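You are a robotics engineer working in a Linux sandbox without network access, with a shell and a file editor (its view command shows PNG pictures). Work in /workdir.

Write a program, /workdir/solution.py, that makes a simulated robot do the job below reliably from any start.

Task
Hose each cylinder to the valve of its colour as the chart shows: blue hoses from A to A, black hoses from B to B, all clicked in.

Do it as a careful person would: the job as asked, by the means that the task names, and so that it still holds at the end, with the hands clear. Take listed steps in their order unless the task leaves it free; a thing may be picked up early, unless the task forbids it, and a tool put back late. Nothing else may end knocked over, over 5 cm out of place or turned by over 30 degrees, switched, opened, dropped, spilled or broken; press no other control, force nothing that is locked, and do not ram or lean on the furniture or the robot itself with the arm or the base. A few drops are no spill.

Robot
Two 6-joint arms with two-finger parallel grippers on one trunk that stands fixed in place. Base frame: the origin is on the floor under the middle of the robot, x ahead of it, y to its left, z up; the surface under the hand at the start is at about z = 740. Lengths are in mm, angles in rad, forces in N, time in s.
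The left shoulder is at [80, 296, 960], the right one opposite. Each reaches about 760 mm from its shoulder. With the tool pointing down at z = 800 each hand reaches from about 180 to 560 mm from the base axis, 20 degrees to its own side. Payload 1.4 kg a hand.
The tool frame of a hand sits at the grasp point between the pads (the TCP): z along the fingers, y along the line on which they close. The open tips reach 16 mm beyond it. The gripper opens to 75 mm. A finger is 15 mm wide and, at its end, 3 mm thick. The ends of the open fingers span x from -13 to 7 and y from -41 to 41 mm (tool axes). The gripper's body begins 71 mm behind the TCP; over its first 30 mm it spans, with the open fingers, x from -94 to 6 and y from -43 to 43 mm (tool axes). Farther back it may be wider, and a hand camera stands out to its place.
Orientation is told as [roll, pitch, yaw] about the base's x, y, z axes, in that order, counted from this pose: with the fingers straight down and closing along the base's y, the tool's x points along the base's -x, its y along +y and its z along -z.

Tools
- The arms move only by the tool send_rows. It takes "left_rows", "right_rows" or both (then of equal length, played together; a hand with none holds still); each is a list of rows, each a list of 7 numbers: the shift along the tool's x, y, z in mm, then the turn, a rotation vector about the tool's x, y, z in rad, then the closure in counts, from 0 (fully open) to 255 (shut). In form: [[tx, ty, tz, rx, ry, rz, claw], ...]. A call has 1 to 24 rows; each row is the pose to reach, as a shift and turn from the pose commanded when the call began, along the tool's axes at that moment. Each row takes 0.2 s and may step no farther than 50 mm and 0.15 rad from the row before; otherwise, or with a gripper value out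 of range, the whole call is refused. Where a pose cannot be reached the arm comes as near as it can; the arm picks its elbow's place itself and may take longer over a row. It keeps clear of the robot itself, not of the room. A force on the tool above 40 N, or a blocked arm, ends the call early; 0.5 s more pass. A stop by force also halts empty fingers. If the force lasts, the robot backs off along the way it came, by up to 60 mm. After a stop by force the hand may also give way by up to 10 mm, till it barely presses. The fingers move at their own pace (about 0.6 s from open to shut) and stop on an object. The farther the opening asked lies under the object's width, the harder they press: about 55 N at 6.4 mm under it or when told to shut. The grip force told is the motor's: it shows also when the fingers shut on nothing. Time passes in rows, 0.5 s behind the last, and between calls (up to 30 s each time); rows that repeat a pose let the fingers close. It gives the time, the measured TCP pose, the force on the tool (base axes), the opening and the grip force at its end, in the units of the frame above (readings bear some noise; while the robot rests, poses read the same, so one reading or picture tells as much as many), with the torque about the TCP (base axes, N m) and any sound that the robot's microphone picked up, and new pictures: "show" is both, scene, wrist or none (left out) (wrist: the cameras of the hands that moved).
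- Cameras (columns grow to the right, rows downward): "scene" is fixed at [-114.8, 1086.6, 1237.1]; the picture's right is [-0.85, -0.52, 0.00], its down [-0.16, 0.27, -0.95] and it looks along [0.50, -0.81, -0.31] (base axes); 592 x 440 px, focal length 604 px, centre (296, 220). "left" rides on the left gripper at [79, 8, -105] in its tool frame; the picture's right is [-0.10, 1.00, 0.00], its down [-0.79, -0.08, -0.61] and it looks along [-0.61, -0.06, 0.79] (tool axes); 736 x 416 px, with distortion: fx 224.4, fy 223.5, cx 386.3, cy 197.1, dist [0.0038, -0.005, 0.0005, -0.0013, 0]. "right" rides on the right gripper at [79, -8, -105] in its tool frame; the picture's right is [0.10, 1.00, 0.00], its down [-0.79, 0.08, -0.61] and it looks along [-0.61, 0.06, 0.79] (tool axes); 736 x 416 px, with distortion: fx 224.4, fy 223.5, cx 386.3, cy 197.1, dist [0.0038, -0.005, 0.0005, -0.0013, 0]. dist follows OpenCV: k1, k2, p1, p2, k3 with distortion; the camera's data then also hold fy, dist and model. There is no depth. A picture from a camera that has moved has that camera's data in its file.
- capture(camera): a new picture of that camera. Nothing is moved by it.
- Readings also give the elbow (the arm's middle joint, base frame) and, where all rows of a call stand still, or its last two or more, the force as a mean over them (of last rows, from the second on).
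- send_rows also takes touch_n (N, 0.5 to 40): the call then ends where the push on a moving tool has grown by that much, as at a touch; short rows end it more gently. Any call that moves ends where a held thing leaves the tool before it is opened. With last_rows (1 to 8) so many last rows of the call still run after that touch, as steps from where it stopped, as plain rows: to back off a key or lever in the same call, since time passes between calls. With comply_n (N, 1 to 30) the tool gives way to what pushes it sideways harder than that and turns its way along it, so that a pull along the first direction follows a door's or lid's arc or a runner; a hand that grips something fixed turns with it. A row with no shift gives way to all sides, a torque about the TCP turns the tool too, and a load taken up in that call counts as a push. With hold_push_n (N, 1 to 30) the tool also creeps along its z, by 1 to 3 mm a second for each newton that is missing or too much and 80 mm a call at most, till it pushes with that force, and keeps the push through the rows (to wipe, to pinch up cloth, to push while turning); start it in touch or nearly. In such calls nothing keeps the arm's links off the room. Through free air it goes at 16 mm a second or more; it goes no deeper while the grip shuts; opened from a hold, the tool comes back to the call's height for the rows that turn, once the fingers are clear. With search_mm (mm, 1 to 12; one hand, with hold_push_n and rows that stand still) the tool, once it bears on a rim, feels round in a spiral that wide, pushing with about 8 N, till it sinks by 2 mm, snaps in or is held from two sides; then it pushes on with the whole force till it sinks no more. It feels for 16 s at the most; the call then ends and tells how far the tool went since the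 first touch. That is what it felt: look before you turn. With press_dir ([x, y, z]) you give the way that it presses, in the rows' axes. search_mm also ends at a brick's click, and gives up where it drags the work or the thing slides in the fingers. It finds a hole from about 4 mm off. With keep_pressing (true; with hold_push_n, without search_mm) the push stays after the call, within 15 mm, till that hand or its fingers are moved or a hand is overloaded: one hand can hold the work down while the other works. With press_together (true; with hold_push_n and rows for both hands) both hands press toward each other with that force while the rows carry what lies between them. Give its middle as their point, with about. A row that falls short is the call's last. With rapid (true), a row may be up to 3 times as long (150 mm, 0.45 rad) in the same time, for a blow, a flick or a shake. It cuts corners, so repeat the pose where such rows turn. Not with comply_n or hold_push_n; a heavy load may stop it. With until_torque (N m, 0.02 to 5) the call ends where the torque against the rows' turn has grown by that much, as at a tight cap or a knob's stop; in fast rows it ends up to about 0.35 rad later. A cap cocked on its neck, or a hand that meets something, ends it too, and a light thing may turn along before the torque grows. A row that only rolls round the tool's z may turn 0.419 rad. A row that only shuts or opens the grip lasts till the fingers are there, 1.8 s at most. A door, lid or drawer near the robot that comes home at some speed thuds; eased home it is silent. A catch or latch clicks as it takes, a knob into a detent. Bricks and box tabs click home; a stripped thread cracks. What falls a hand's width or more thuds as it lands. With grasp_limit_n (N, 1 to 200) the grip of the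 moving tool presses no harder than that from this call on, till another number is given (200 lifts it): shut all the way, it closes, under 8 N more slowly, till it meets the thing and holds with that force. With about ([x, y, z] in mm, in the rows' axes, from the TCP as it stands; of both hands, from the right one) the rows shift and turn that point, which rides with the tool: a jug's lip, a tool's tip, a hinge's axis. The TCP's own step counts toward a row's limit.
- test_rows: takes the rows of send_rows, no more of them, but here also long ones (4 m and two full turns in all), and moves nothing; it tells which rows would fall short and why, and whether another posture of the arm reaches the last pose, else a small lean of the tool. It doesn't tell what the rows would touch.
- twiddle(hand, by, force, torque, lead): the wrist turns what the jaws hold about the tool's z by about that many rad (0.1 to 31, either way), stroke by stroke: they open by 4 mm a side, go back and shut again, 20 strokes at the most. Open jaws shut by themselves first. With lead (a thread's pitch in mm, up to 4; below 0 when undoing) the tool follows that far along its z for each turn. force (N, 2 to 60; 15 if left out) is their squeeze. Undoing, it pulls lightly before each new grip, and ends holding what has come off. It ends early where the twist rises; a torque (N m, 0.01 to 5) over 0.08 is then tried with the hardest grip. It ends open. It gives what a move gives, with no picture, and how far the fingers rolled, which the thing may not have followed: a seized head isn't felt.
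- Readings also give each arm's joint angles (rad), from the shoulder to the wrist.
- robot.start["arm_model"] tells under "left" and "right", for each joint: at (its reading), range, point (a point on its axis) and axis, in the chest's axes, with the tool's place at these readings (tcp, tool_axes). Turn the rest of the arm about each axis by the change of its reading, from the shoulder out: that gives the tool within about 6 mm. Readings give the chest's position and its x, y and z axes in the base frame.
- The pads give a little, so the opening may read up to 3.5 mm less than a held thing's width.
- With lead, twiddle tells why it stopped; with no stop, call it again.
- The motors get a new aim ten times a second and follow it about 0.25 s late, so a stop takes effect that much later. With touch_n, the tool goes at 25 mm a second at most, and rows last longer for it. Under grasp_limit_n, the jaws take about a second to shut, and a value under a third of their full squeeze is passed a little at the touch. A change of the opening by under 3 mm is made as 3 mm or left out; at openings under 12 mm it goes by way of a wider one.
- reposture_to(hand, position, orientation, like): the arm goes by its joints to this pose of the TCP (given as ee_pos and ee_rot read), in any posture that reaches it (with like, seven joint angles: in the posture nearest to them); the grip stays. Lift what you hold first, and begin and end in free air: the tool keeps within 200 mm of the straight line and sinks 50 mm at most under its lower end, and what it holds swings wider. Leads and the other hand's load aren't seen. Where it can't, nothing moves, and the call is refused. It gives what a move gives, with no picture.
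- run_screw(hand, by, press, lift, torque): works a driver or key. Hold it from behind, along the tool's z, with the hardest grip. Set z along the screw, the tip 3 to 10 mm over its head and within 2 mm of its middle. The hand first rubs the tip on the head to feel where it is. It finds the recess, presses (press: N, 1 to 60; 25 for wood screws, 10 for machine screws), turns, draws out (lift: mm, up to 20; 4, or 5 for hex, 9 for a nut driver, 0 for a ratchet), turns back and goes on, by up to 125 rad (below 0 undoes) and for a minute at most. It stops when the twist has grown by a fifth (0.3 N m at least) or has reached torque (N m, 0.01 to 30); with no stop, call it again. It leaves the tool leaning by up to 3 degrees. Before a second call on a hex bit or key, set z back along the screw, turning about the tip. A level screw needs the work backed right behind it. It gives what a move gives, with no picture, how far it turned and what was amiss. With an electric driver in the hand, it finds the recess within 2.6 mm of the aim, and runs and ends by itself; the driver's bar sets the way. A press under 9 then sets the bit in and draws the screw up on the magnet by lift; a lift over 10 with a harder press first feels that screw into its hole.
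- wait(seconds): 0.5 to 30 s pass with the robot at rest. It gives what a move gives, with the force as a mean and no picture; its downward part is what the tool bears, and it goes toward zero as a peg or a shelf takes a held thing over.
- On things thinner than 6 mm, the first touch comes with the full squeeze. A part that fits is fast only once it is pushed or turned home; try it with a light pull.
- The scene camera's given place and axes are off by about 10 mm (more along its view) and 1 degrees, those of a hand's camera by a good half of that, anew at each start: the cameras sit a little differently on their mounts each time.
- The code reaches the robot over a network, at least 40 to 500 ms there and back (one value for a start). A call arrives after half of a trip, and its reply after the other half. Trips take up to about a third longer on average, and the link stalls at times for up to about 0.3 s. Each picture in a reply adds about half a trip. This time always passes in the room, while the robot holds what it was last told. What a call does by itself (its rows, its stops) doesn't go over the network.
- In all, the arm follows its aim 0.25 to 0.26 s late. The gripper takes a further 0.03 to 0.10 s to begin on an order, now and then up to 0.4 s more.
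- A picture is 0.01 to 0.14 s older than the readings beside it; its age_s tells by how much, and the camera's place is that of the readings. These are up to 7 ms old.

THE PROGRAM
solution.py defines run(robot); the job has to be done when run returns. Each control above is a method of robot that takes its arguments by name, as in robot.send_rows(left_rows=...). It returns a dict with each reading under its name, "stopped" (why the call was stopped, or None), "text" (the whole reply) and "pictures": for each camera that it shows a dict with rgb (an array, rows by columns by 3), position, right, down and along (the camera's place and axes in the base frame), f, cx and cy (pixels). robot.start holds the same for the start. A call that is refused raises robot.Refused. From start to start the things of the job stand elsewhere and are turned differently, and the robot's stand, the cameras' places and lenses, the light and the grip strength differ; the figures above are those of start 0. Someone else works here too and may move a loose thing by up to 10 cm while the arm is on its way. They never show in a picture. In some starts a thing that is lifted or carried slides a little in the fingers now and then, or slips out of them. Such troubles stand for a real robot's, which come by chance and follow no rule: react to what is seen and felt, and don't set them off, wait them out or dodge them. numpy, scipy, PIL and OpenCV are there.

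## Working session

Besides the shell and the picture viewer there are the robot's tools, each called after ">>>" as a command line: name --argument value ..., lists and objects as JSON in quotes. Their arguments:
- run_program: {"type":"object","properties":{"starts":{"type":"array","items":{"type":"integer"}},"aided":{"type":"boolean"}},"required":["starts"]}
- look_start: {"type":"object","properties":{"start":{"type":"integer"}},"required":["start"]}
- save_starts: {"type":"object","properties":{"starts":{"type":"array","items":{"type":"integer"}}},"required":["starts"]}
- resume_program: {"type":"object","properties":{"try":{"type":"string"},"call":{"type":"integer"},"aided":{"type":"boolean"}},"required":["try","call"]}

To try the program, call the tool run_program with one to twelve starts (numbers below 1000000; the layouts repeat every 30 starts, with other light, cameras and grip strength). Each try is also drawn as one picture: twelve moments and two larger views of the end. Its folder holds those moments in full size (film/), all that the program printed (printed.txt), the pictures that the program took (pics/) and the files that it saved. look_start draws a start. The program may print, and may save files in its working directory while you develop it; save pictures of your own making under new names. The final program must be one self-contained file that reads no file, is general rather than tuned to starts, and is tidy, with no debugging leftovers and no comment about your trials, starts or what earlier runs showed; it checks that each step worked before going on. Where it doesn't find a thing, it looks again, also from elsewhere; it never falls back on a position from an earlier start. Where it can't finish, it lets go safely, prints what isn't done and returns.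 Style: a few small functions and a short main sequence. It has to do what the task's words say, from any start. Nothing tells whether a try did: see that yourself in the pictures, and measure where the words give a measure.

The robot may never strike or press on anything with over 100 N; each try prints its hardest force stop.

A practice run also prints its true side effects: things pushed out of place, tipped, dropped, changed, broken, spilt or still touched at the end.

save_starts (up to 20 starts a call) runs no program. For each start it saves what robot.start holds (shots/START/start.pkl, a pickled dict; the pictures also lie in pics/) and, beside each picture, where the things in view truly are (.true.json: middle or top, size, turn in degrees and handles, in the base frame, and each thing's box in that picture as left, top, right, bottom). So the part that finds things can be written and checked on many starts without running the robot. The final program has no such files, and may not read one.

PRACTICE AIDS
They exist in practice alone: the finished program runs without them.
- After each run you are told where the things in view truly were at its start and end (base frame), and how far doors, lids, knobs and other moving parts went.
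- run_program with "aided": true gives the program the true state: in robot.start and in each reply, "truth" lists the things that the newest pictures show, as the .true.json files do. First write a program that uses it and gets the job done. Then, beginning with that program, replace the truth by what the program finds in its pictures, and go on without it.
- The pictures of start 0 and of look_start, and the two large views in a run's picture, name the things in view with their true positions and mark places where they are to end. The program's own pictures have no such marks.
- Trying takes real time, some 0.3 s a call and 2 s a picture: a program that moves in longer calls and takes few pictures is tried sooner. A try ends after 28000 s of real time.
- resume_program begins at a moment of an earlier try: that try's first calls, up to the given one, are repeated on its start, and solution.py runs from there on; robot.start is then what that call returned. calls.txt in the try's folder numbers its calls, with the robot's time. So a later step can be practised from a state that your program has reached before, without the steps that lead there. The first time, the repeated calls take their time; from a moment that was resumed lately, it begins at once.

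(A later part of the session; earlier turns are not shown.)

```bash
cd /workdir/dev; ls -la . ../runs | head -80; cat build.sh; cat a_geom.py b_kin.py
```

```text
.:
total 1264
drwxr-xr-x 2 agent agent   4096 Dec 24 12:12 .
drwxr-xr-x 9 agent agent   4096 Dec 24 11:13 ..
-rw-r--r-- 1 agent agent   4593 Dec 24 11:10 a_geom.py
-rw-r--r-- 1 agent agent   1735 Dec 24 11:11 b_kin.py
-rw-r--r-- 1 agent agent   4826 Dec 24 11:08 base.py
-rwxr-xr-x 1 agent agent    115 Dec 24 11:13 build.sh
-rw-r--r-- 1 agent agent   5808 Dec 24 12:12 c_arm.py
-rw-r--r-- 1 agent agent   1425 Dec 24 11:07 cam.py
-rw-r--r-- 1 agent agent 598061 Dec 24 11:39 coll.pkl
-rw-r--r-- 1 agent agent   8112 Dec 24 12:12 d_plate.py
-rw-r--r-- 1 agent agent    664 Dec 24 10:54 e1.py
-rw-r--r-- 1 agent agent   1019 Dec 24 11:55 e10.py
-rw-r--r-- 1 agent agent    986 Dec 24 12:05 e11.py
-rw-r--r-- 1 agent agent   3106 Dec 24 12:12 e12.py
-rw-r--r-- 1 agent agent   1113 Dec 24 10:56 e2.py
-rw-r--r-- 1 agent agent   1217 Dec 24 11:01 e3.py
-rw-r--r-- 1 agent agent    941 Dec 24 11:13 e4.py
-rw-r--r-- 1 agent agent    757 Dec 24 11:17 e5.py
-rw-r--r-- 1 agent agent   1915 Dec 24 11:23 e6.py
-rw-r--r-- 1 agent agent   4233 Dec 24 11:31 e7.py
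-rw-r--r-- 1 agent agent   1047 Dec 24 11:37 e8.py
-rw-r--r-- 1 agent agent   2822 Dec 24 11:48 e9.py
-rw-r--r-- 1 agent agent   1509 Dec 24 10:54 model.py
-rw-r--r-- 1 agent agent 500184 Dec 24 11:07 obs.pkl
-rw-r--r-- 1 agent agent   1126 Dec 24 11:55 restore.py
-rw-r--r-- 1 agent agent   3111 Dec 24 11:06 ring0.py
-rw-r--r-- 1 agent agent    769 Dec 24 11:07 t1.py
-rw-r--r-- 1 agent agent    738 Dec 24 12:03 t10.py
-rw-r--r-- 1 agent agent    628 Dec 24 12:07 t11.py
-rw-r--r-- 1 agent agent    849 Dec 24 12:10 t12.py
-rw-r--r-- 1 agent agent   1662 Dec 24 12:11 t13.py
-rw-r--r-- 1 agent agent   1271 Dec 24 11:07 t2.py
-rw-r--r-- 1 agent agent   2222 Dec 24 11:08 t3.py
-rw-r--r-- 1 agent agent    899 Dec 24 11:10 t4.py
-rw-r--r-- 1 agent agent   2132 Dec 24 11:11 t5.py
-rw-r--r-- 1 agent agent    749 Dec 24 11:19 t6.py
-rw-r--r-- 1 agent agent   1260 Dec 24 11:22 t7.py
-rw-r--r-- 1 agent agent   1953 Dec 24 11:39 t8.py
-rw-r--r-- 1 agent agent   1380 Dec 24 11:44 t9.py
-rw-r--r-- 1 agent agent    832 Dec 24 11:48 view.py
-rw-r--r-- 1 agent agent    752 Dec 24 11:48 x_help.py
-rw-r--r-- 1 agent agent   1944 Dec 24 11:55 x_state.py
-rw-r--r-- 1 agent agent   1665 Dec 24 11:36 z_dev.py

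../runs:
total 96
drwxr-xr-x 24 agent agent 4096 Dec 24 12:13 .
drwxr-xr-x  9 agent agent 4096 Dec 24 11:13 ..
drwxr-xr-x  4 agent agent 4096 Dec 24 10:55 003_start13
drwxr-xr-x  4 agent agent 4096 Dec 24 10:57 004_start2
drwxr-xr-x  4 agent agent 4096 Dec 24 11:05 005_start13
drwxr-xr-x  4 agent agent 4096 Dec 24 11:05 005_start17
drwxr-xr-x  4 agent agent 4096 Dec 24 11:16 006_start2
drwxr-xr-x  4 agent agent 4096 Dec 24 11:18 007_start10
drwxr-xr-x  4 agent agent 4096 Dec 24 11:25 008_start10
drwxr-xr-x  4 agent agent 4096 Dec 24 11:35 009_start10
drwxr-xr-x  4 agent agent 4096 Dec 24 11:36 010_start10
drwxr-xr-x  4 agent agent 4096 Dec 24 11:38 011_start10
drwxr-xr-x  4 agent agent 4096 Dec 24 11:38 011_start11
drwxr-xr-x  4 agent agent 4096 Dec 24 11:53 012_start10
drwxr-xr-x  4 agent agent 4096 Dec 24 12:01 013_start10
drwxr-xr-x  4 agent agent 4096 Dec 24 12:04 014_start17
drwxr-xr-x  4 agent agent 4096 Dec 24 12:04 014_start3
drwxr-xr-x  4 agent agent 4096 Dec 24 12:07 015_start17
drwxr-xr-x  4 agent agent 4096 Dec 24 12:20 016_start32
drwxr-xr-x  4 agent agent 4096 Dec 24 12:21 016_start36
drwxr-xr-x  4 agent agent 4096 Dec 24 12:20 016_start39
drwxr-xr-x  4 agent agent 4096 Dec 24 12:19 016_start43
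drwxr-xr-x  4 agent agent 4096 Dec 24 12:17 016_start47
drwxr-xr-x  4 agent agent 4096 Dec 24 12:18 016_start57
#!/bin/sh
cd /workdir/dev; cat "$@" model.py z_dev.py > ../solution.py; python3 -m py_compile ../solution.py; date
import cv2
import numpy as np
from scipy.spatial.transform import Rotation

UP = np.array([0.0, 0.0, 1.0])
DOWN = np.diag([-1.0, 1.0, -1.0, 1.0])


# ---------------------------------------------------------------- geometry

def unit(v):
    v = np.asarray(v, float)
    return v / np.maximum(np.linalg.norm(v, axis=-1, keepdims=True), 1e-9)


def norm(v):
    return np.linalg.norm(v, axis=-1)


def wrap(angle):
    return (angle + np.pi) % (2 * np.pi) - np.pi


def pose(R=np.eye(3), p=(0, 0, 0)):
    """Homogeneous transform(s) from rotation matrices and positions."""
    R, p = np.asarray(R, float), np.asarray(p, float)
    T = np.zeros(np.broadcast_shapes(R.shape[:-2], p.shape[:-1]) + (4, 4))
    T[..., :3, :3], T[..., :3, 3], T[..., 3, 3] = R, p, 1
    return T


def shift(*p):
    return pose(p=p if len(p) == 3 else p[0])


def turn(axis, angle):
    """Rotation(s) about the x, y or z axis (0, 1, 2)."""
    angle = np.asarray(angle, float)
    T = pose(p=np.zeros(angle.shape + (3,)))
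    i, j = (axis + 1) % 3, (axis + 2) % 3
    T[..., i, i] = T[..., j, j] = np.cos(angle)
    T[..., j, i], T[..., i, j] = np.sin(angle), -np.sin(angle)
    return T


def twist(v):
    """Transform from a shift v[:3] and a rotation vector v[3:]."""
    return pose(cv2.Rodrigues(np.array(v[3:6], float))[0], v[:3])


def untwist(T):
    return np.r_[T[:3, 3], Rotation.from_matrix(T[:3, :3]).as_rotvec()]


def inv(T):
    return np.linalg.inv(T)


def apply(T, points):
    return np.asarray(points, float) @ np.swapaxes(T[..., :3, :3], -1, -2) + (
        T[..., None, :3, 3] if T.ndim > 2 else T[:3, 3])


def aim(p, yaw=0.0, lean=0.0):
    """Tool at p, its camera behind it as seen along yaw, the fingers leaning forward by lean."""
    return shift(p) @ turn(2, yaw) @ turn(1, -np.asarray(lean)) @ DOWN


def between(A, B, step=40.0, angle=0.12):
    """Poses on the straight way from A (left out) to B."""
    d = untwist(inv(A) @ B)
    n = int(max(norm(d[:3]) / step, norm(d[3:]) / angle)) + 1
    return [A @ twist(d * k / n) for k in range(1, n + 1)]


def fit(residual, x, rounds=6, soft=2.0, eps=1e-4):
    """Robust Gauss-Newton; the residuals are in standard deviations."""
    x = np.array(x, float)
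    for _ in range(rounds):
        r = residual(x)
        J = np.stack([(residual(x + eps * e) - r) / eps for e in np.eye(len(x))], 1)
        w = np.ones(len(r))
        for _ in range(4):
            d = np.linalg.lstsq(J * w[:, None], -r * w, rcond=None)[0]
            w = (1 + ((r + J @ d) / soft) ** 2) ** -0.5
        x += d
        if np.abs(J @ d).max() < 0.02:
            break
    return x


class View:
    """A picture and the pose T of its camera."""

    def __init__(self, picture, T):
        self.rgb, self.T = picture["rgb"].astype(np.float32), T
        self.K = np.array([[picture["f"], 0, picture["cx"] - 0.5],
                           [0, picture.get("fy", picture["f"]), picture["cy"] - 0.5], [0, 0, 1]])
        self.dist = np.array(picture.get("dist", np.zeros(5)), float)
        self.size = np.array(self.rgb.shape[1::-1])

    def pixel(self, c):
        """Pixels of points given in the camera's axes."""
        x, y = np.moveaxis(c[..., :2] / np.maximum(c[..., 2:], 1e-3), -1, 0)
        r2 = np.minimum(x * x + y * y, 5.0)
        k1, k2, p1, p2, k3 = self.dist
        g = 1 + r2 * (k1 + r2 * (k2 + r2 * k3))
        u = x * g + 2 * p1 * x * y + p2 * (r2 + 2 * x * x)
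        v = y * g + 2 * p2 * x * y + p1 * (r2 + 2 * y * y)
        return np.stack([u, v], -1) * np.diag(self.K)[:2] + self.K[:2, 2]

    def project(self, points, T=None):
        return self.pixel(apply(inv(self.T if T is None else T), points))

    def inside(self, px, rim=0):
        return ((px >= rim) & (px <= self.size - 1 - rim)).all(-1)

    def rays(self, px):
        n = cv2.undistortPoints(np.array(px, float).reshape(-1, 1, 2), self.K, self.dist)[:, 0]
        return unit(np.c_[n, np.ones(len(n))] @ self.T[:3, :3].T)

    def hit(self, px, z):
        d = self.rays(px)
        return self.T[:3, 3] + d * (z - self.T[2, 3]) / d[:, 2:]

    def sample(self, points, image=None):
        return sample(self.rgb if image is None else image, self.project(points))


def sample(image, px):
    """Bilinear values of an image at an array of pixels; zero outside it."""
    flat = np.clip(px, -9, 9999).reshape(-1, 2).astype(np.float32)
    grid = np.resize(flat, (-(-len(flat) // 1024), 1024, 2))
    out = cv2.remap(image, grid, None, cv2.INTER_LINEAR).reshape((-1,) + image.shape[2:])
    return out[:len(flat)].reshape(px.shape[:-1] + image.shape[2:])


# ---------------------------------------------------------------- kinematics

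SHOULDER_OUT, UPPER_ARM, FOREARM, WRIST = 20.0, 264.0, 252.24, 74.0
FLANGE = shift(-44.0, 0, -166.3) @ DOWN
LIMITS = np.array([[-2.5, 2.5], [-1.53, 2.05], [-1.5, 1.24], [-2.86, 0.2], [-1.53, 1.53], [-2.05, 2.05]])


def frames(base, q):
    """Frames at the shoulder, the elbow, the two wrist joints and the tool."""
    q = np.moveaxis(np.asarray(q, float), -1, 0)
    shoulder = shift(base) @ turn(2, q[0]) @ shift(SHOULDER_OUT, 0, 0) @ turn(1, q[1])
    elbow = shoulder @ shift(0, 0, UPPER_ARM) @ turn(1, q[2])
    wrist = elbow @ shift(FOREARM, 0, 0) @ turn(1, q[3])
    hand = wrist @ shift(0, 0, -WRIST) @ turn(0, q[4]) @ turn(2, q[5])
    return shoulder, elbow, wrist, hand, hand @ FLANGE


def joints(base, T):
    """Joint angles for tool pose(s); out of reach, the elbow comes out straight."""
    hand = shift(-base) @ T @ inv(FLANGE)
    heading = np.arctan2(hand[..., 1, 3], hand[..., 0, 3])
    M = turn(2, -heading) @ hand
    pitch = np.arctan2(M[..., 0, 2], M[..., 2, 2])
    r = M[..., 0, 3] - SHOULDER_OUT + WRIST * np.sin(pitch)
    z = M[..., 2, 3] + WRIST * np.cos(pitch)
    bend = np.arccos(np.clip((r * r + z * z - UPPER_ARM ** 2 - FOREARM ** 2) / (2 * UPPER_ARM * FOREARM), -1, 1))
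    lift = np.arctan2(r, z) - np.arctan2(FOREARM * np.sin(bend), UPPER_ARM + FOREARM * np.cos(bend))
    elbow = bend - np.pi / 2
    return np.stack([heading, lift, elbow, pitch - lift - elbow, -np.arcsin(np.clip(M[..., 1, 2], -1, 1)),
                     np.arctan2(M[..., 1, 0], M[..., 1, 1])], -1)


def slack(q):
    """How far the joint nearest to a limit is from it."""
    return np.minimum(q - LIMITS[:, 0], LIMITS[:, 1] - q).min(-1)
```

```bash
cd /workdir/dev; cat c_arm.py d_plate.py
```

```text
# Balls (x, y, z, radius) that cover an arm: in the frame of the wrist, then in that of the tool.
WRIST_BALLS = np.array([[-130, 0, 55, 48], [-65, 0, 40, 48], [0, 0, 0, 48], [0, 0, -70, 35], [36, 0, -70, 35],
                        [73, 0, -70, 35]])
TOOL_BALLS = np.array([[-44, 0, -166, 35], [-44, 0, -120, 38], [-75, 30, -85, 20], [-75, -30, -85, 20],
                       [-15, 30, -85, 20], [-15, -30, -85, 20], [-85, 40, -62, 8], [-85, -40, -62, 8],
                       [-20, 0, -35, 26], [0, 0, 0, 14], [45, 0, -122, 10], [90, 0, -116, 18]])
RADII = np.r_[WRIST_BALLS[:, 3], TOOL_BALLS[:, 3]]
PLATFORM = np.array([[-500, -500, 815], [130, 500, 895]])


class Arm:
    """One arm; poses are true ones, as far as the calibration knows them."""

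    def __init__(self, robot, side):
        self.robot, self.side, self.other = robot, side, None
        self.sign = 1 if side == "left" else -1
        self.base = np.array(robot.start["arm_model"][side]["point"][0]) * [1, 1, 0] + robot.start["chest position"]
        self.error = np.zeros(12)  # six joint offsets, then the camera's shift and turn on its mount
        self.claw = 0
        self.note(robot.start)
        self.command = self.read
        picture = robot.start["pictures"][side]
        axes = Rotation.from_matrix(np.transpose([picture[k] for k in ("right", "down", "along")]))
        self.mount = inv(self.read) @ pose(axes.as_matrix(), picture["position"])

    def note(self, reply):
        self.reply = reply
        axes = Rotation.from_euler("xyz", reply[self.side + "_ee_rot"]).as_matrix()
        self.read = pose(axes, reply[self.side + "_ee_pos"]) @ DOWN
        self.q = joints(self.base, self.read)
        self.width = reply[self.side + "_grip_width"]
        self.force = np.array(reply[self.side + "_wrist_force"])

    def tool_at(self, q, error=None):
        error = self.error if error is None else error
        return frames(self.base, q + error[:6])[-1]

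    def eye(self, error=None):
        """The camera's pose in the tool frame."""
        return twist((self.error if error is None else error)[6:]) @ self.mount

    @property
    def tool(self):
        return self.tool_at(self.q)

    def joints_for(self, T):
        return joints(self.base, T) - self.error[:6]

    def as_read(self, T):
        return frames(self.base, self.joints_for(T))[-1]

    def heading(self, p):
        return np.arctan2(p[1] - self.base[1], p[0] - self.base[0])

    def balls(self, T):
        wrist = frames(self.base, joints(self.base, T))[2]
        return np.concatenate([apply(wrist, WRIST_BALLS[:, :3]), apply(T, TOOL_BALLS[:, :3])], -2)

    def room(self, T, boxes=(), other=None):
        """Millimetres left at pose(s) T to the other arm, the platform and the boxes; a joint limit counts alike."""
        mine, theirs = self.balls(T), self.other.balls(self.other.tool if other is None else other)
        gaps = [(norm(mine[..., None, :] - theirs) - RADII).min(-1)]
        gaps += [norm(mine - np.clip(mine, *box)) for box in (PLATFORM, *boxes)]
        return np.minimum((np.min(gaps, 0) - RADII).min(-1), 200 * slack(self.joints_for(T)))

    def view(self):
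        view = View(self.robot.capture(camera=self.side)["pictures"][self.side], self.tool @ self.eye())
        view.arm, view.q, view.width = self, self.q, self.width
        return view

    def line(self, *goals, step=40.0, angle=0.12):
        poses = [self.command]
        for T in goals:
            poses += between(poses[-1], self.as_read(T), step, angle)
        return poses[1:] + poses[-1:]

    def move(self, *goals, step=40.0, angle=0.12, **options):
        """Straight moves through the goals."""
        return drive({self: self.line(*goals, step=step, angle=angle)}, **options)

    def swing(self, goal, step=35.0):
        """A move along which all joints turn evenly."""
        a, b = joints(self.base, self.command), self.joints_for(goal)
        fine = frames(self.base, np.linspace(a, b, 400))[-1]
        poses = [fine[0]]
        for T in fine:
            d = untwist(inv(poses[-1]) @ T)
            if norm(d[:3]) > step or norm(d[3:]) > 0.12:
                poses.append(T)
        return drive({self: poses[1:] + [fine[-1]] * 2})

    def settle(self, goal, within=0.7, tries=4):
        """Takes out what the soft joints leave between the goal and the tool."""
        for _ in range(tries):
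            miss = untwist(inv(self.tool) @ goal)
            if norm(miss[:3]) < within and norm(miss[3:]) < 0.02:
                break
            target = self.command @ twist(miss)
            drive({self: between(self.command, target) + [target]})

    def open(self, width):
        self.claw = int(np.clip(round(255 * (1 - width / 75)), 0, 255))
        drive({self: [self.command] * 2})


def drive(plan, **options):
    """Plays each arm's poses (as the readings count them); tells whether the call was stopped."""
    length = max(map(len, plan.values()))
    for start in range(0, length, 24):
        part = {arm: [poses[k * len(poses) // length] for k in range(start, min(start + 24, length))]
                for arm, poses in plan.items()}
        rows = {arm.side + "_rows": [[*map(float, untwist(inv(arm.command) @ T)), arm.claw] for T in poses]
                for arm, poses in part.items()}
        reply = next(iter(plan)).robot.send_rows(**rows, **options)
        cut = bool(reply["stopped"]) or "out of reach" in reply["text"]
        for arm, poses in part.items():
            arm.note(reply)
            arm.other.note(reply)
            arm.command = arm.read if cut else poses[-1]
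        if cut:
            return True
    return False


def make_arms(robot):
    left, right = Arm(robot, "left"), Arm(robot, "right")
    left.other, right.other = right, left
    return left, right


# ---------------------------------------------------------------- the plate and the calibration

# Ports in the plate's frame (x away from the robot, y to its left, z = 0 on the white tops):
# for each of three rows valve A, valve B, cylinder A, cylinder B.
PORTS = np.array([[x, y, 0.0] for x in (-56, 0, 56) for y in (119, 67, -21, -116)])
PORT_IS_A = np.arange(12) % 2 == 0
TABLE_Z, PORT_HEIGHT = 740.0, 38.0


def plane(half, step):
    g = np.arange(-int(half / step), int(half / step) + 1) * step
    return np.stack([*np.meshgrid(g, g, indexing="ij"), np.zeros((len(g), len(g)))], -1)


def ring_response(red, step):
    """Correlation of a top view with a port's ring on its white ground."""
    r = norm(plane(11.5, step))
    mask = (r <= 11.5).astype(np.float32)
    ring = np.clip((r - 8.5) / max(step, 1.0) + 0.5, 0, 1)
    ring = (ring - ring[r <= 11.5].mean()) * mask

    def smear(image, kernel):
        return cv2.filter2D(image, -1, kernel.astype(np.float32), borderType=cv2.BORDER_REPLICATE)
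    spread = smear(red * red, mask) - smear(red, mask) ** 2 / mask.sum()
    return smear(red, ring / np.linalg.norm(ring)) / np.sqrt(np.maximum(spread, 0) + 144 * mask.sum())


def spot_ports(view):
    """Pairs ports with rings of the picture, knowing only that the plate lies crosswise on the table."""
    grid = plane(330, 1.0) + [450, 30, TABLE_Z + PORT_HEIGHT]
    top = view.sample(grid)
    score = ring_response(top[..., 0], 1.0)
    peaks = (score == cv2.dilate(score, np.ones((15, 15)))) & (score > 0.6)
    colour = cv2.blur(top, (11, 11))[peaks]
    found, model = grid[peaks] @ [1, 1j, 0], PORTS @ [1, 1j, 0]
    unlike = PORT_IS_A[:, None] != (colour[:, 2] > 1.5 * colour[:, 0] + 10)
    pairs = np.argwhere(~unlike)
    best, best_gaps = 0, np.full((12, 1), 99)
    for a, i in pairs:
        for b, j in pairs[pairs[:, 0] > a]:
            k = (found[j] - found[i]) / (model[b] - model[a])
            if 0.8 < abs(k) < 1.25 and abs(np.angle(k)) < 0.7:
                gaps = abs((found[i] + k * (model - model[a]))[:, None] - found) + 99 * unlike
                votes = np.maximum(0, 1 - (gaps.min(1) / 10) ** 2).sum()
                if votes > best:
                    best, best_gaps = votes, gaps
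    ports = np.flatnonzero(best_gaps.min(1) < 10)
    return ports, view.project(grid[peaks][best_gaps.argmin(1)[ports]]) if len(ports) else None


def trace_ports(view, T, reach=4.0, step=0.4):
    """Exact pixels of the free ports, sought near where a camera at T (plate frame) would see them."""
    patch, k = plane(11.5 + reach, step), int(reach / step)
    ports, pixels = [], []
    for i, port in enumerate(PORTS):
        px = view.project(patch + port, T)
        if unit(T[:3, 3] - port)[2] < 0.2 or not view.inside(px).all():
            continue
        red = sample(view.rgb[..., 0], px)
        white, n = np.percentile(red, 75), len(patch) // 2
        s = ring_response(np.clip(red, 0.45 * white, white), step)[n - k:n + k + 1, n - k:n + k + 1]
        a, b = np.unravel_index(s.argmax(), s.shape)
        if s[a, b] > 0.8 and 0 < min(a, b) and max(a, b) < 2 * k:
            off = [peak_offset(*s[a - 1:a + 2, b]) + a - k, peak_offset(*s[a, b - 1:b + 2]) + b - k, 0]
            ports.append(i)
            pixels.append(view.project(port + step * np.array(off), T))
    return np.array(ports, int), np.array(pixels).reshape(-1, 2)


def peak_offset(a, b, c):
    return (c - a) / (2 * (2 * b - a - c) + 1e-9)


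def camera_from_ports(view, T, ports, pixels, mm=20.0, rad=0.1):
    """The camera's pose (plate frame) that fits the pixels, within about mm and rad of T."""
    def residual(x):
        return np.r_[(view.project(PORTS[ports], T @ twist(x)) - pixels).ravel() / 0.12, x[:3] / mm, x[3:] / rad]
    return T @ twist(fit(residual, np.zeros(6)))


class Plate:
    def __init__(self, arms):
        self.arms, self.sightings = arms, []
        self.place = np.array([450.0, 30.0, TABLE_Z + PORT_HEIGHT, 0.0])

    @property
    def T(self):
        return shift(self.place[:3]) @ turn(2, self.place[3])

    @property
    def boxes(self):
        """The blocks on the plate, and the chart behind it."""
        return self.place[:3] + np.array([[[-76, -150, -40], [76, 185, 0]], [[165, -240, -40], [400, 240, 260]]])

    def sight(self, view):
        """Finds the plate in a picture and keeps the camera's pose for the calibration."""
        T = inv(self.T) @ view.T
        known = sum(s[0] is view.arm for s in self.sightings) > 2
        ports, pixels = trace_ports(view, T, 9.0, 0.6) if known else spot_ports(view)
        for _ in range(3):
            if len(ports) < (5 if known else 7) or len(set(ports // 4)) < (2 if known else 3):
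                return False
            T = camera_from_ports(view, T, ports, pixels, 200, 0.5)
            ports, pixels = trace_ports(view, T)
        self.sightings.append((view.arm, view.q, T))
        keep('sight',side=view.arm.side,q=view.q,T=T,ports=ports,base=view.arm.base,mount=view.arm.mount)
        return True

    def calibrate(self):
        """Fits the plate's place, the joints' offsets and the cameras' mounts to all sightings."""
        spread = np.r_[0.02, 0.015, 0.02, 0.04, 0.03, 0.05, 4, 4, 4, 0.01, 0.01, 0.01]

        def residual(x):
            out = [[(x[2] - TABLE_Z - PORT_HEIGHT) / 0.5]]
            for arm, error in zip(self.arms, x[4:].reshape(2, 12)):
                out.append(error / spread)
                mine = [s for s in self.sightings if s[0] is arm]
                if mine:
                    seen = shift(x[:3]) @ turn(2, x[3]) @ np.array([s[2] for s in mine])
                    D = inv(seen) @ arm.tool_at(np.array([s[1] for s in mine]), error) @ arm.eye(error)
                    out += [D[:, :3, 3].ravel() / 0.8, D[:, [2, 0, 1], [1, 2, 0]].ravel() / 0.0035]
            return np.concatenate(out)
        x = fit(residual, np.r_[self.place, self.arms[0].error, self.arms[1].error])
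        self.place, self.arms[0].error, self.arms[1].error = x[:4], x[4:16], x[16:]
        if len(self.sightings)>18: dbg('calib',len(self.sightings),x[:4],np.sqrt(np.mean(residual(x)**2)),*[np.r_[np.degrees(a.error[:6]),a.error[6:9],np.degrees(a.error[9:])].round(1) for a in self.arms])


def park(arm):
    arm.swing(aim([240, arm.sign * 440, 970], arm.sign * 0.4))


def learn_plate(arms):
    plate = Plate(arms)
    for arm in arms:
        park(arm)
    for arm in arms:
        s = arm.sign
        for p, yaw, lean in (([370, s * 100, 960], 0, 0), ([400, s * 150, 950], -s * 0.5, 0.1), ([350, s * 40, 940], 0, 0.2)):
            arm.swing(aim(p, yaw, lean))
            if plate.sight(arm.view()):
                plate.calibrate()
                break
        for yaw, lean in ((-1.5, 0.3), (-0.6, 0.45), (0.2, 0.3), (1.0, -0.5), (1.5, -0.6), (-0.9, -0.3), (-1.6, 0.8),
                          (-1.0, 0.9), (-0.5, 0.9), (0, 0.9), (-0.7, 1.1)):
            T = over_plate(arm, plate, s * yaw, lean)
            if T is not None:
                arm.swing(T)
                ok=plate.sight(arm.view())
                dbg(arm.side,yaw,lean,T[:3,3],ok)
                plate.calibrate()
        park(arm)
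    return plate


def over_plate(arm, plate, yaw, lean):
    """A reachable pose of this yaw and lean whose camera has the ports in the open part of its picture."""
    spots = np.stack(np.meshgrid(np.arange(-220, 80, 20), np.arange(-260, 261, 20), [100, 130, 160, 200]), -1)
    T = aim(apply(plate.T, spots.reshape(-1, 3)), yaw, lean)
    eye = inv(plate.T) @ T @ arm.eye()
    c = apply(inv(eye), PORTS)
    seen = (in_the_open(c) & (eye[:, 2:3, 3] > 0.35 * norm(c))).sum(1)
    score = np.where(arm.room(T, plate.boxes) > 30, seen - norm(c).mean(1) / 50, -99)
    return T[score.argmax()] if score.max() > 2 else None


def in_the_open(c):
    """Whether points (camera axes) show in the part of a hand's picture that the gripper leaves free."""
    x, y = c[..., 0] / np.maximum(c[..., 2], 1), c[..., 1] / np.maximum(c[..., 2], 1)
    return (c[..., 2] > 40) & (abs(x) < 1.35) & (y > -0.75) & (y < np.maximum(-0.2, (abs(x) - 0.65) * 0.9))
```

```bash
cd /workdir/dev; cat x_help.py e12.py z_dev.py view.py restore.py; head -c 1500 model.py
```

```text
def state(plate):
    return dict(place=plate.place.copy(),err=[a.error.copy() for a in plate.arms],mount=[a.mount for a in plate.arms],q=[a.q for a in plate.arms],w=[a.width for a in plate.arms])
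def things(robot,name): return [t for t in robot.truth if t['name']==name]
def tell(robot,col):
    dbg('   T',*[(t['centre'],t.get('yaw'),t.get('tilt')) for t in robot.truth if t['name']==col+' hose plug' and t['centre'][2]>750])
def look(plate,arm,col,tag=''):
    keep('look',st=state(plate),side=arm.side,what=tag); v=arm.view(); dbg('look',tag,arm.side,arm.tool[:3,3].round(1),arm.width); tell(arm.robot,col); return v
def nearest(robot,col,p):
    return min((np.array(t['centre']) for t in things(robot,col+' hose plug')),key=lambda c:norm(c-p))
AL=np.radians(53)
def best(arm,T,boxes=()):
    r=arm.room(T,boxes); return T[r.argmax()],r.max()
def run(robot):
    L,R=arms=make_arms(robot)
    plate=learn_plate(arms)
    keep('cal',st=state(plate))
    for P,Q,col in((L,R,'blue'),(R,L,'black')):
        s=P.sign
        P.open(28)
        for x in(300,480):
            P.swing(aim([x,plate.place[1]+s*270,940],-s*1.57,-0.1)); look(plate,P,col,'survey')
        for t in sorted(things(robot,col+' hose plug'),key=lambda t:t['centre'][0]):
            hd=np.radians(t['yaw']-s*90); d=np.array([np.cos(hd),np.sin(hd),0]); c=np.array(t['centre'])
            G=aim([*(c-7*d)[:2],755.3],wrap(hd+np.pi),AL-np.pi/2)
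            if P.room(np.array([G,shift(0,0,90)@G])).min()>15: break
        else: park(P); continue
        P.swing(shift(0,0,90)@G); look(plate,P,col,'pre90'); P.move(shift(0,0,30)@G); P.settle(shift(0,0,30)@G); look(plate,P,col,'pre30')
        P.move(G,step=12); P.settle(G,1,2); look(plate,P,col,'at'); dbg(P.force)
        P.open(0); look(plate,P,col,'held')
        if P.width<10: P.open(30); P.move(shift(0,0,100)@G); park(P); continue
        P.move(shift(0,0,250)@G,step=25)
        c=np.array([plate.place[0]-150,0,815]); hp=P.heading(c); dp=np.array([np.cos(hp),np.sin(hp),0])
        P.swing(aim(c-90*dp+[0,0,220],hp,0.35),step=20)
        P.move(aim(c-90*dp+[0,0,160],hp,0.35),step=15); look(plate,P,col,'present'); Q.open(36)
        for yaw in(1.0,1.7):
            yaw*=s; d=np.array([np.cos(yaw),np.sin(yaw),0])
            T=aim(c-110*d+[0,0,50],yaw,0.8); dbg('room',Q.room(T,plate.boxes)); Q.swing(T); look(plate,Q,col,'far')
        look(plate,P,col,'present')
        g=nearest(robot,col,c); out=np.arctan2(*(g-P.tool[:3,3])[1::-1]); dbg('hang',g-P.tool[:3,3],np.degrees(out-hp))
        if norm(g-c)>90: continue
        F=shift(g)@turn(2,out)@turn(1,np.radians(17))@turn(2,-out)
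        for yaw in(1.2,2.0):
            T=F@turn(2,s*yaw)@aim([-60,0,35],0,0.7); dbg('room',Q.room(T,plate.boxes)); Q.move(T); look(plate,Q,col,'side')
        G,r=best(Q,F@turn(2,s*np.arange(0.9,2.0,0.1))@aim([-6,0,7],0,AL),plate.boxes); dbg('grip room',r,G[:3,3])
        N=G@shift(35*np.cos(AL),0,-35*np.sin(AL))
        Q.move(N); Q.settle(N); look(plate,Q,col,'near')
        Q.move(G,step=12); Q.settle(G,1,2); look(plate,Q,col,'at')
        Q.open(0); look(plate,Q,col,'held'); robot.capture(camera='scene')
        Q.move(shift(0,0,70)@Q.tool,step=20)
        pv,pc=apply(plate.T,PORTS[[0,10] if s>0 else [1,11]])
        A=aim(pv+[-15,20,120],L.heading(pv),AL); B=aim(pc+[-15,-20,120],R.heading(pc),AL)
        drive({L:L.line(A,step=20),R:R.line(B,step=20)})
        look(plate,L,col,'over'); look(plate,R,col,'over'); robot.capture(camera='scene')
        keep('both',st=state(plate))
        if s>0:
            drive({L:L.line(aim([c[0],110,850],-1,AL),step=20),R:R.line(aim([c[0],-80,850],1,AL),step=20)})
            Q.open(30); Q.move(Q.tool@shift(20,0,-60)); park(Q)
            P.swing(aim([300,450,960],0.5,0),step=20); P.move(aim([300,500,780],0.5,0),step=20); P.open(30); P.move(aim([300,500,900],0.5,0)); park(P)


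import pickle, time, traceback
np.set_printoptions(precision=3, suppress=True, linewidth=220)
LOG=[]; NOTES=[]; REC=[None]
def dbg(*a):
    r=REC[0]
    NOTES.append(('[%d %.0fs] '%(r.n,r.t) if r else '')+' '.join(str(round(x,2)) if isinstance(x,float) else str(x) for x in a))
def keep(tag,**k): LOG.append(dict(tag=tag,n=REC[0].n if REC[0] else 0,**k))
class Rec:
    def __init__(s,robot):
        s.r=robot; s.n=0; s.t=0; s.start=dict(robot.start); s.Refused=robot.Refused; s.truth=s.start.get('truth')
        s.start.setdefault('arm_model',MODEL)
        LOG.append(s.slim(s.start,'start',{}))
    def slim(s,r,name,kw):
        d={k:v for k,v in r.items()}; d['call']=name; d['n']=s.n; d['kw']=kw
        if 'pictures' in d: d['pictures']={c:{**p,'rgb':cv2.imencode('.png',p['rgb'])[1]} for c,p in d['pictures'].items()}
        return d
    def __getattr__(s,name):
        def f(**kw):
            r=getattr(s.r,name)(**kw); s.n+=1; s.t=r.get('t',s.t)
            if r.get('truth'): s.truth=r['truth']
            LOG.append(s.slim(r,name,kw))
            extra=[l for l in r['text'].split('\n') if not l.startswith(('left_','right_','chest','t:','left joints','right joints'))]
            if extra and name!='capture': dbg('  >>',' | '.join(extra)[:300])
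            return r
        return f
_run=run
def run(robot):
    REC[0]=Rec(robot); t0=time.process_time()
    try: _run(REC[0])
    except Exception: NOTES.append(traceback.format_exc()); print(traceback.format_exc()[-300:])
    finally:
        NOTES.append('cpu %.0f'%(time.process_time()-t0))
        pickle.dump(LOG,open('log.pkl','wb')); open('notes.txt','w').write('\n'.join(NOTES)+'\n')
import pickle, cv2, numpy as np, sys, glob
sys.path.insert(0,'/workdir')
from mont import mont
np.set_printoptions(precision=3, suppress=True, linewidth=220)
def load(d):
    L=pickle.load(open(f'/workdir/runs/{d}/log.pkl','rb'))
    for r in L:
        for p in r.get('pictures',{}).values():
            if p['rgb'].ndim!=3: p['rgb']=cv2.imdecode(p['rgb'],1)
    return L
def shots(d):
    out=[]
    for r in load(d):
        for c,p in r.get('pictures',{}).items():
            out.append((c,p,r))
    return out
def bgr(p): return np.ascontiguousarray(p['rgb'][:,:,::-1])
def dbg(*a): print(*a)
def keep(*a,**k): pass
class Rb: pass
def offline_arms(G,L,st):
    rb=Rb(); rb.start=dict(L[0]); arms=[G['Arm'](rb,s) for s in('left','right')]
    for a,e,m in zip(arms,st['err'],st['mount']): a.error=e; a.mount=m
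    return arms
# usage: restore.py RUN CALL  -> x_state.py with the last state kept up to that call
from view import *
d,n=sys.argv[1],int(sys.argv[2]); L=load(d)
st=[r for r in L if 'st' in r and r['n']<=n][-1]['st']
def lit(v):
    if isinstance(v,np.ndarray): return 'np.array(%r)'%v.tolist()
    if isinstance(v,(list,tuple)): return '['+','.join(map(lit,v))+']'
    if isinstance(v,dict): return '{'+','.join('%r:%s'%(k,lit(x)) for k,x in v.items())+'}'
    if isinstance(v,np.generic): return repr(v.item())
    return repr(v)
claw={}
for r in L:
    if r.get('call')=='send_rows' and r['n']<=n:
        for s in('left','right'):
            if s+'_rows' in r['kw']: claw[s]=r['kw'][s+'_rows'][-1][6]
open('x_state.py','w').write('ST=%s\nCLAW=%r\n'%(lit(st),claw)+'''
def restore(robot):
    robot.start=dict(robot.wait(seconds=0.5),arm_model=MODEL); robot.start['pictures']={s:robot.capture(camera=s)['pictures'][s] for s in('left','right')}
    arms=make_arms(robot); plate=Plate(arms); plate.place=ST['place']
    for a,e,m in zip(arms,ST['err'],ST['mount']):
        a.error=e; a.mount=m; a.claw=CLAW[a.side]
    return plate
''')
MODEL={'left': {'at': [-0.68434, 0.07941, 0.0, 1.57272, 1.47568, 1.58458, -0.68138], 'range': [[-2.58309, 3.01942], [-1.53589, 2.05949], [0.0, 0.0], [0.03491, 3.05433], [-1.53589, 1.53589], [0.03491, 3.10669], [-2.05949, 2.05949]], 'point': [[60.0, 300.0, -40.9], [75.5, 312.6, 0.0], [75.5, 312.6, 0.0], [91.8, 325.9, 263.2], [284.7, 483.3, 303.0], [316.1, 509.0, 229.6], [285.6, 484.7, 193.7]], 'axis': [[0.0, 0.0, -1.0], [-0.6322, 0.7748, 0.0], [0.0, 0.0, 0.0], [-0.6322, 0.7748, 0.0], [-0.6322, 0.7748, 0.0], [0.7748, 0.6321, 0.0137], [-0.0019, -0.0193, 0.9998]], 'slides': [False, False, False, False, False, False, False], 'tcp': [241.8, 487.1, 62.7], 'tool_axes':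 [[-1.0, -0.0031, -0.002], [-0.0032, 0.9998, 0.0193], [0.0019, 0.0193, -0.9998]]}, 'right': {'at': [-0.47909, 0.10786, 0.0, 1.82212, 1.21161, 1.58441, -0.47944], 'range': [[-2.58309, 3.01942], [-1.53589, 2.05949], [0.0, 0.0], [0.03491, 3.05433], [-1.53589, 1.53589], [0.03491, 3.10669], [-2.05949, 2.05949]], 'point': [[60.0, -300.0, -40.9], [77.8, -309.2, 0.0], [77.8, -309.2, 0.0], [103.0, -322.3, 262.5], [325.2, -437.7, 232.5], [360.3, -456.0, 158.6], [325.0, -438.2, 123.3]], 'axis': [[0.0, 0.0, 1.0], [0.4609, 0.8874, 0.0], [0.0, 0.0, 0.0], [0.4609, 0.8874, 0.0], [0.4609, 0.8874, 0.0], [-0.8874, 0.4609, -0.0001], [-0.0062, -0.0122, -0.9999]], 'slides': [False, False, False, False, False, False, False], 'tcp': [280.2, -439.8, -7.5], 'tool_axes': [[-1.0, -0.0003, 0.0062], [-0.0004, 0.9999, -0.0122], [-0.0062, -0.0122, -0.
```

```bash
cd /workdir/runs; cat 016_start43/notes.txt | cut -c1-260; cat ../mont.py
```

```text
[6 13s] left -1.5 0.3 [295.792 140.013 907.972] True
[8 17s] left -0.6 0.45 [554.085 255.523 907.974] True
[10 21s] left 0.2 0.3 [459.574  67.672 937.998] True
[12 25s] left 1.0 -0.5 [379.465 246.882 907.987] True
[14 31s] left -1.6 0.8 [479.356 226.384 938.004] True
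[16 34s] left -1.0 0.9 [399.425 266.824 978.   ] True
[18 37s] left -0.5 0.9 [398.866 166.857 937.987] True
[20 40s] left 0 0.9 [378.041  47.269 907.962] True
[25 52s] right -1.5 0.3 [431.242  18.859 937.907] True
[27 56s] right -0.6 0.45 [ 546.876 -202.589  907.915] True
[29 59s] right 0.2 0.3 [451.81   -0.248 937.922] True
[31 63s] right 1.0 -0.5 [370.162 -97.855 877.969] True
[33 70s] right -1.6 0.8 [512.654  -0.724 877.935] True
[35 73s] right -1.0 0.9 [471.351 -59.985 907.94 ] True
[37 76s] right -0.5 0.9 [450.877 -79.61  907.955] True
[39 79s] right 0 0.9 [432.847  20.499 877.957] True
[43 90s] look survey left [300.5 289.1 940.7] 27.4
[43 90s]    T
[45 93s] look survey left [479.7 287.7 940.9] 27.4
[45 93s]    T
[48 101s] look pre90 left [302.9 247.1 843.6] 27.4
[48 101s]    T
[54 108s] look pre30 left [304.1 247.5 785.3] 27.4
[54 108s]    T
[58 112s] look at left [303.1 246.6 756. ] 27.7
[58 112s]    T
[58 112s] [-1.   0.4  2.8]
[60 114s] look held left [303.3 246.4 756. ] 13.7
[60 114s]    T
[64 126s] look present left [279.9  66.5 973.5] 13.7
[64 126s]    T ([289.0, 65.0, 961.0], -135.0, 34) ([306.0, -25.0, 819.0], -88.0, 17)
[65 128s] room 56.24
[67 132s] look far right [283.8 -92.6 865.8] 36.1
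[67 132s]    T ([289.0, 65.0, 961.0], -135.0, 34) ([306.0, -25.0, 817.0], -87.0, 17)
[67 132s] room 91.66
[69 135s] look far right [ 356.  -108.9  864.5] 36.1
[69 135s]    T ([288.0, 65.0, 961.0], -135.0, 34) ([317.0, -16.0, 812.0], -93.0, 16)
[70 135s] look present left [279.7  66.6 973.4] 13.7
[70 135s]    T ([288.0, 65.0, 961.0], -135.0, 34) ([292.0, -22.0, 816.0], -87.0, 18)
[70 135s] hang [  12.347  -88.621 -157.416] -35.34
[70 135s] room 21.3
[72 138s] look side right [272.  -85.8 833.6] 36.1
[72 138s]    T ([288.0, 65.0, 961.0], -135.0, 34) ([308.0, -23.0, 817.0], -87.0, 17)
[72 138s] room 78.77
[74 141s] look side right [316.6 -83.5 833.4] 36.1
[74 141s]    T ([288.0, 65.0, 961.0], -135.0, 34) ([312.0, -5.0, 825.0], -87.0, 19)
[74 141s] grip room 57.08 [294.187 -29.45  820.972]
[77 144s] look near right [305.1 -60.7 810.7] 36.1
[77 144s]    T ([288.0, 65.0, 961.0], -135.0, 34) ([302.0, -27.0, 815.0], -86.0, 17)
[81 149s] look at right [294.9 -28.5 822.3] 36.1
[81 149s]    T ([288.0, 65.0, 961.0], -135.0, 34) ([306.0, 12.0, 832.0], -103.0, 22)
[83 151s] look held right [294.9 -28.2 822.5] 0.0
[83 151s]    T ([288.0, 65.0, 961.0], -135.0, 34) ([293.0, 4.0, 831.0], -109.0, 21)
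[87 158s] look over left [422.1 159.1 897.5] 13.7
[87 158s]    T ([436.0, 160.0, 890.0], -113.0, 1) ([423.0, 97.0, 794.0], -103.0, 15)
[88 158s] look over right [533.4 -25.6 900. ] 0.0
[88 158s]    T ([436.0, 160.0, 890.0], -113.0, 1) ([436.0, 89.0, 796.0], -99.0, 14)
[101 188s] look survey right [ 299.5 -251.2  940.6] 26.9
[101 188s]    T
[103 191s] look survey right [ 479.1 -249.6  940.7] 26.9
[103 191s]    T
[106 199s] look pre90 right [ 328.1 -211.5  844.3] 26.9
[106 199s]    T
[112 206s] look pre30 right [ 328.4 -212.2  785.2] 26.9
[112 206s]    T
[116 211s] look at right [ 331.2 -208.   763.6] 27.2
[116 211s]    T
[116 211s] [-0.2 -2.8 11.8]
[118 213s] look held right [ 328.  -207.   762.8] 0.0
[118 213s]    T
cpu 7
import sys, cv2, numpy as np
def mont(files, out, cols=2, scale=1.0):
    ims=[cv2.imread(f) if isinstance(f,str) else f for f in files]
    ims=[cv2.resize(i,None,fx=scale,fy=scale,interpolation=cv2.INTER_CUBIC if scale>1 else cv2.INTER_AREA) for i in ims]
    h=max(i.shape[0] for i in ims); w=max(i.shape[1] for i in ims)
    rows=(len(ims)+cols-1)//cols
    M=np.zeros((rows*h,cols*w,3),np.uint8)
    for k,i in enumerate(ims):
        r,c=divmod(k,cols); M[r*h:r*h+i.shape[0],c*w:c*w+i.shape[1]]=i
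    cv2.imwrite(out,M)
if __name__=='__main__':
    mont(sys.argv[4:],sys.argv[1],int(sys.argv[2]),float(sys.argv[3]))
```

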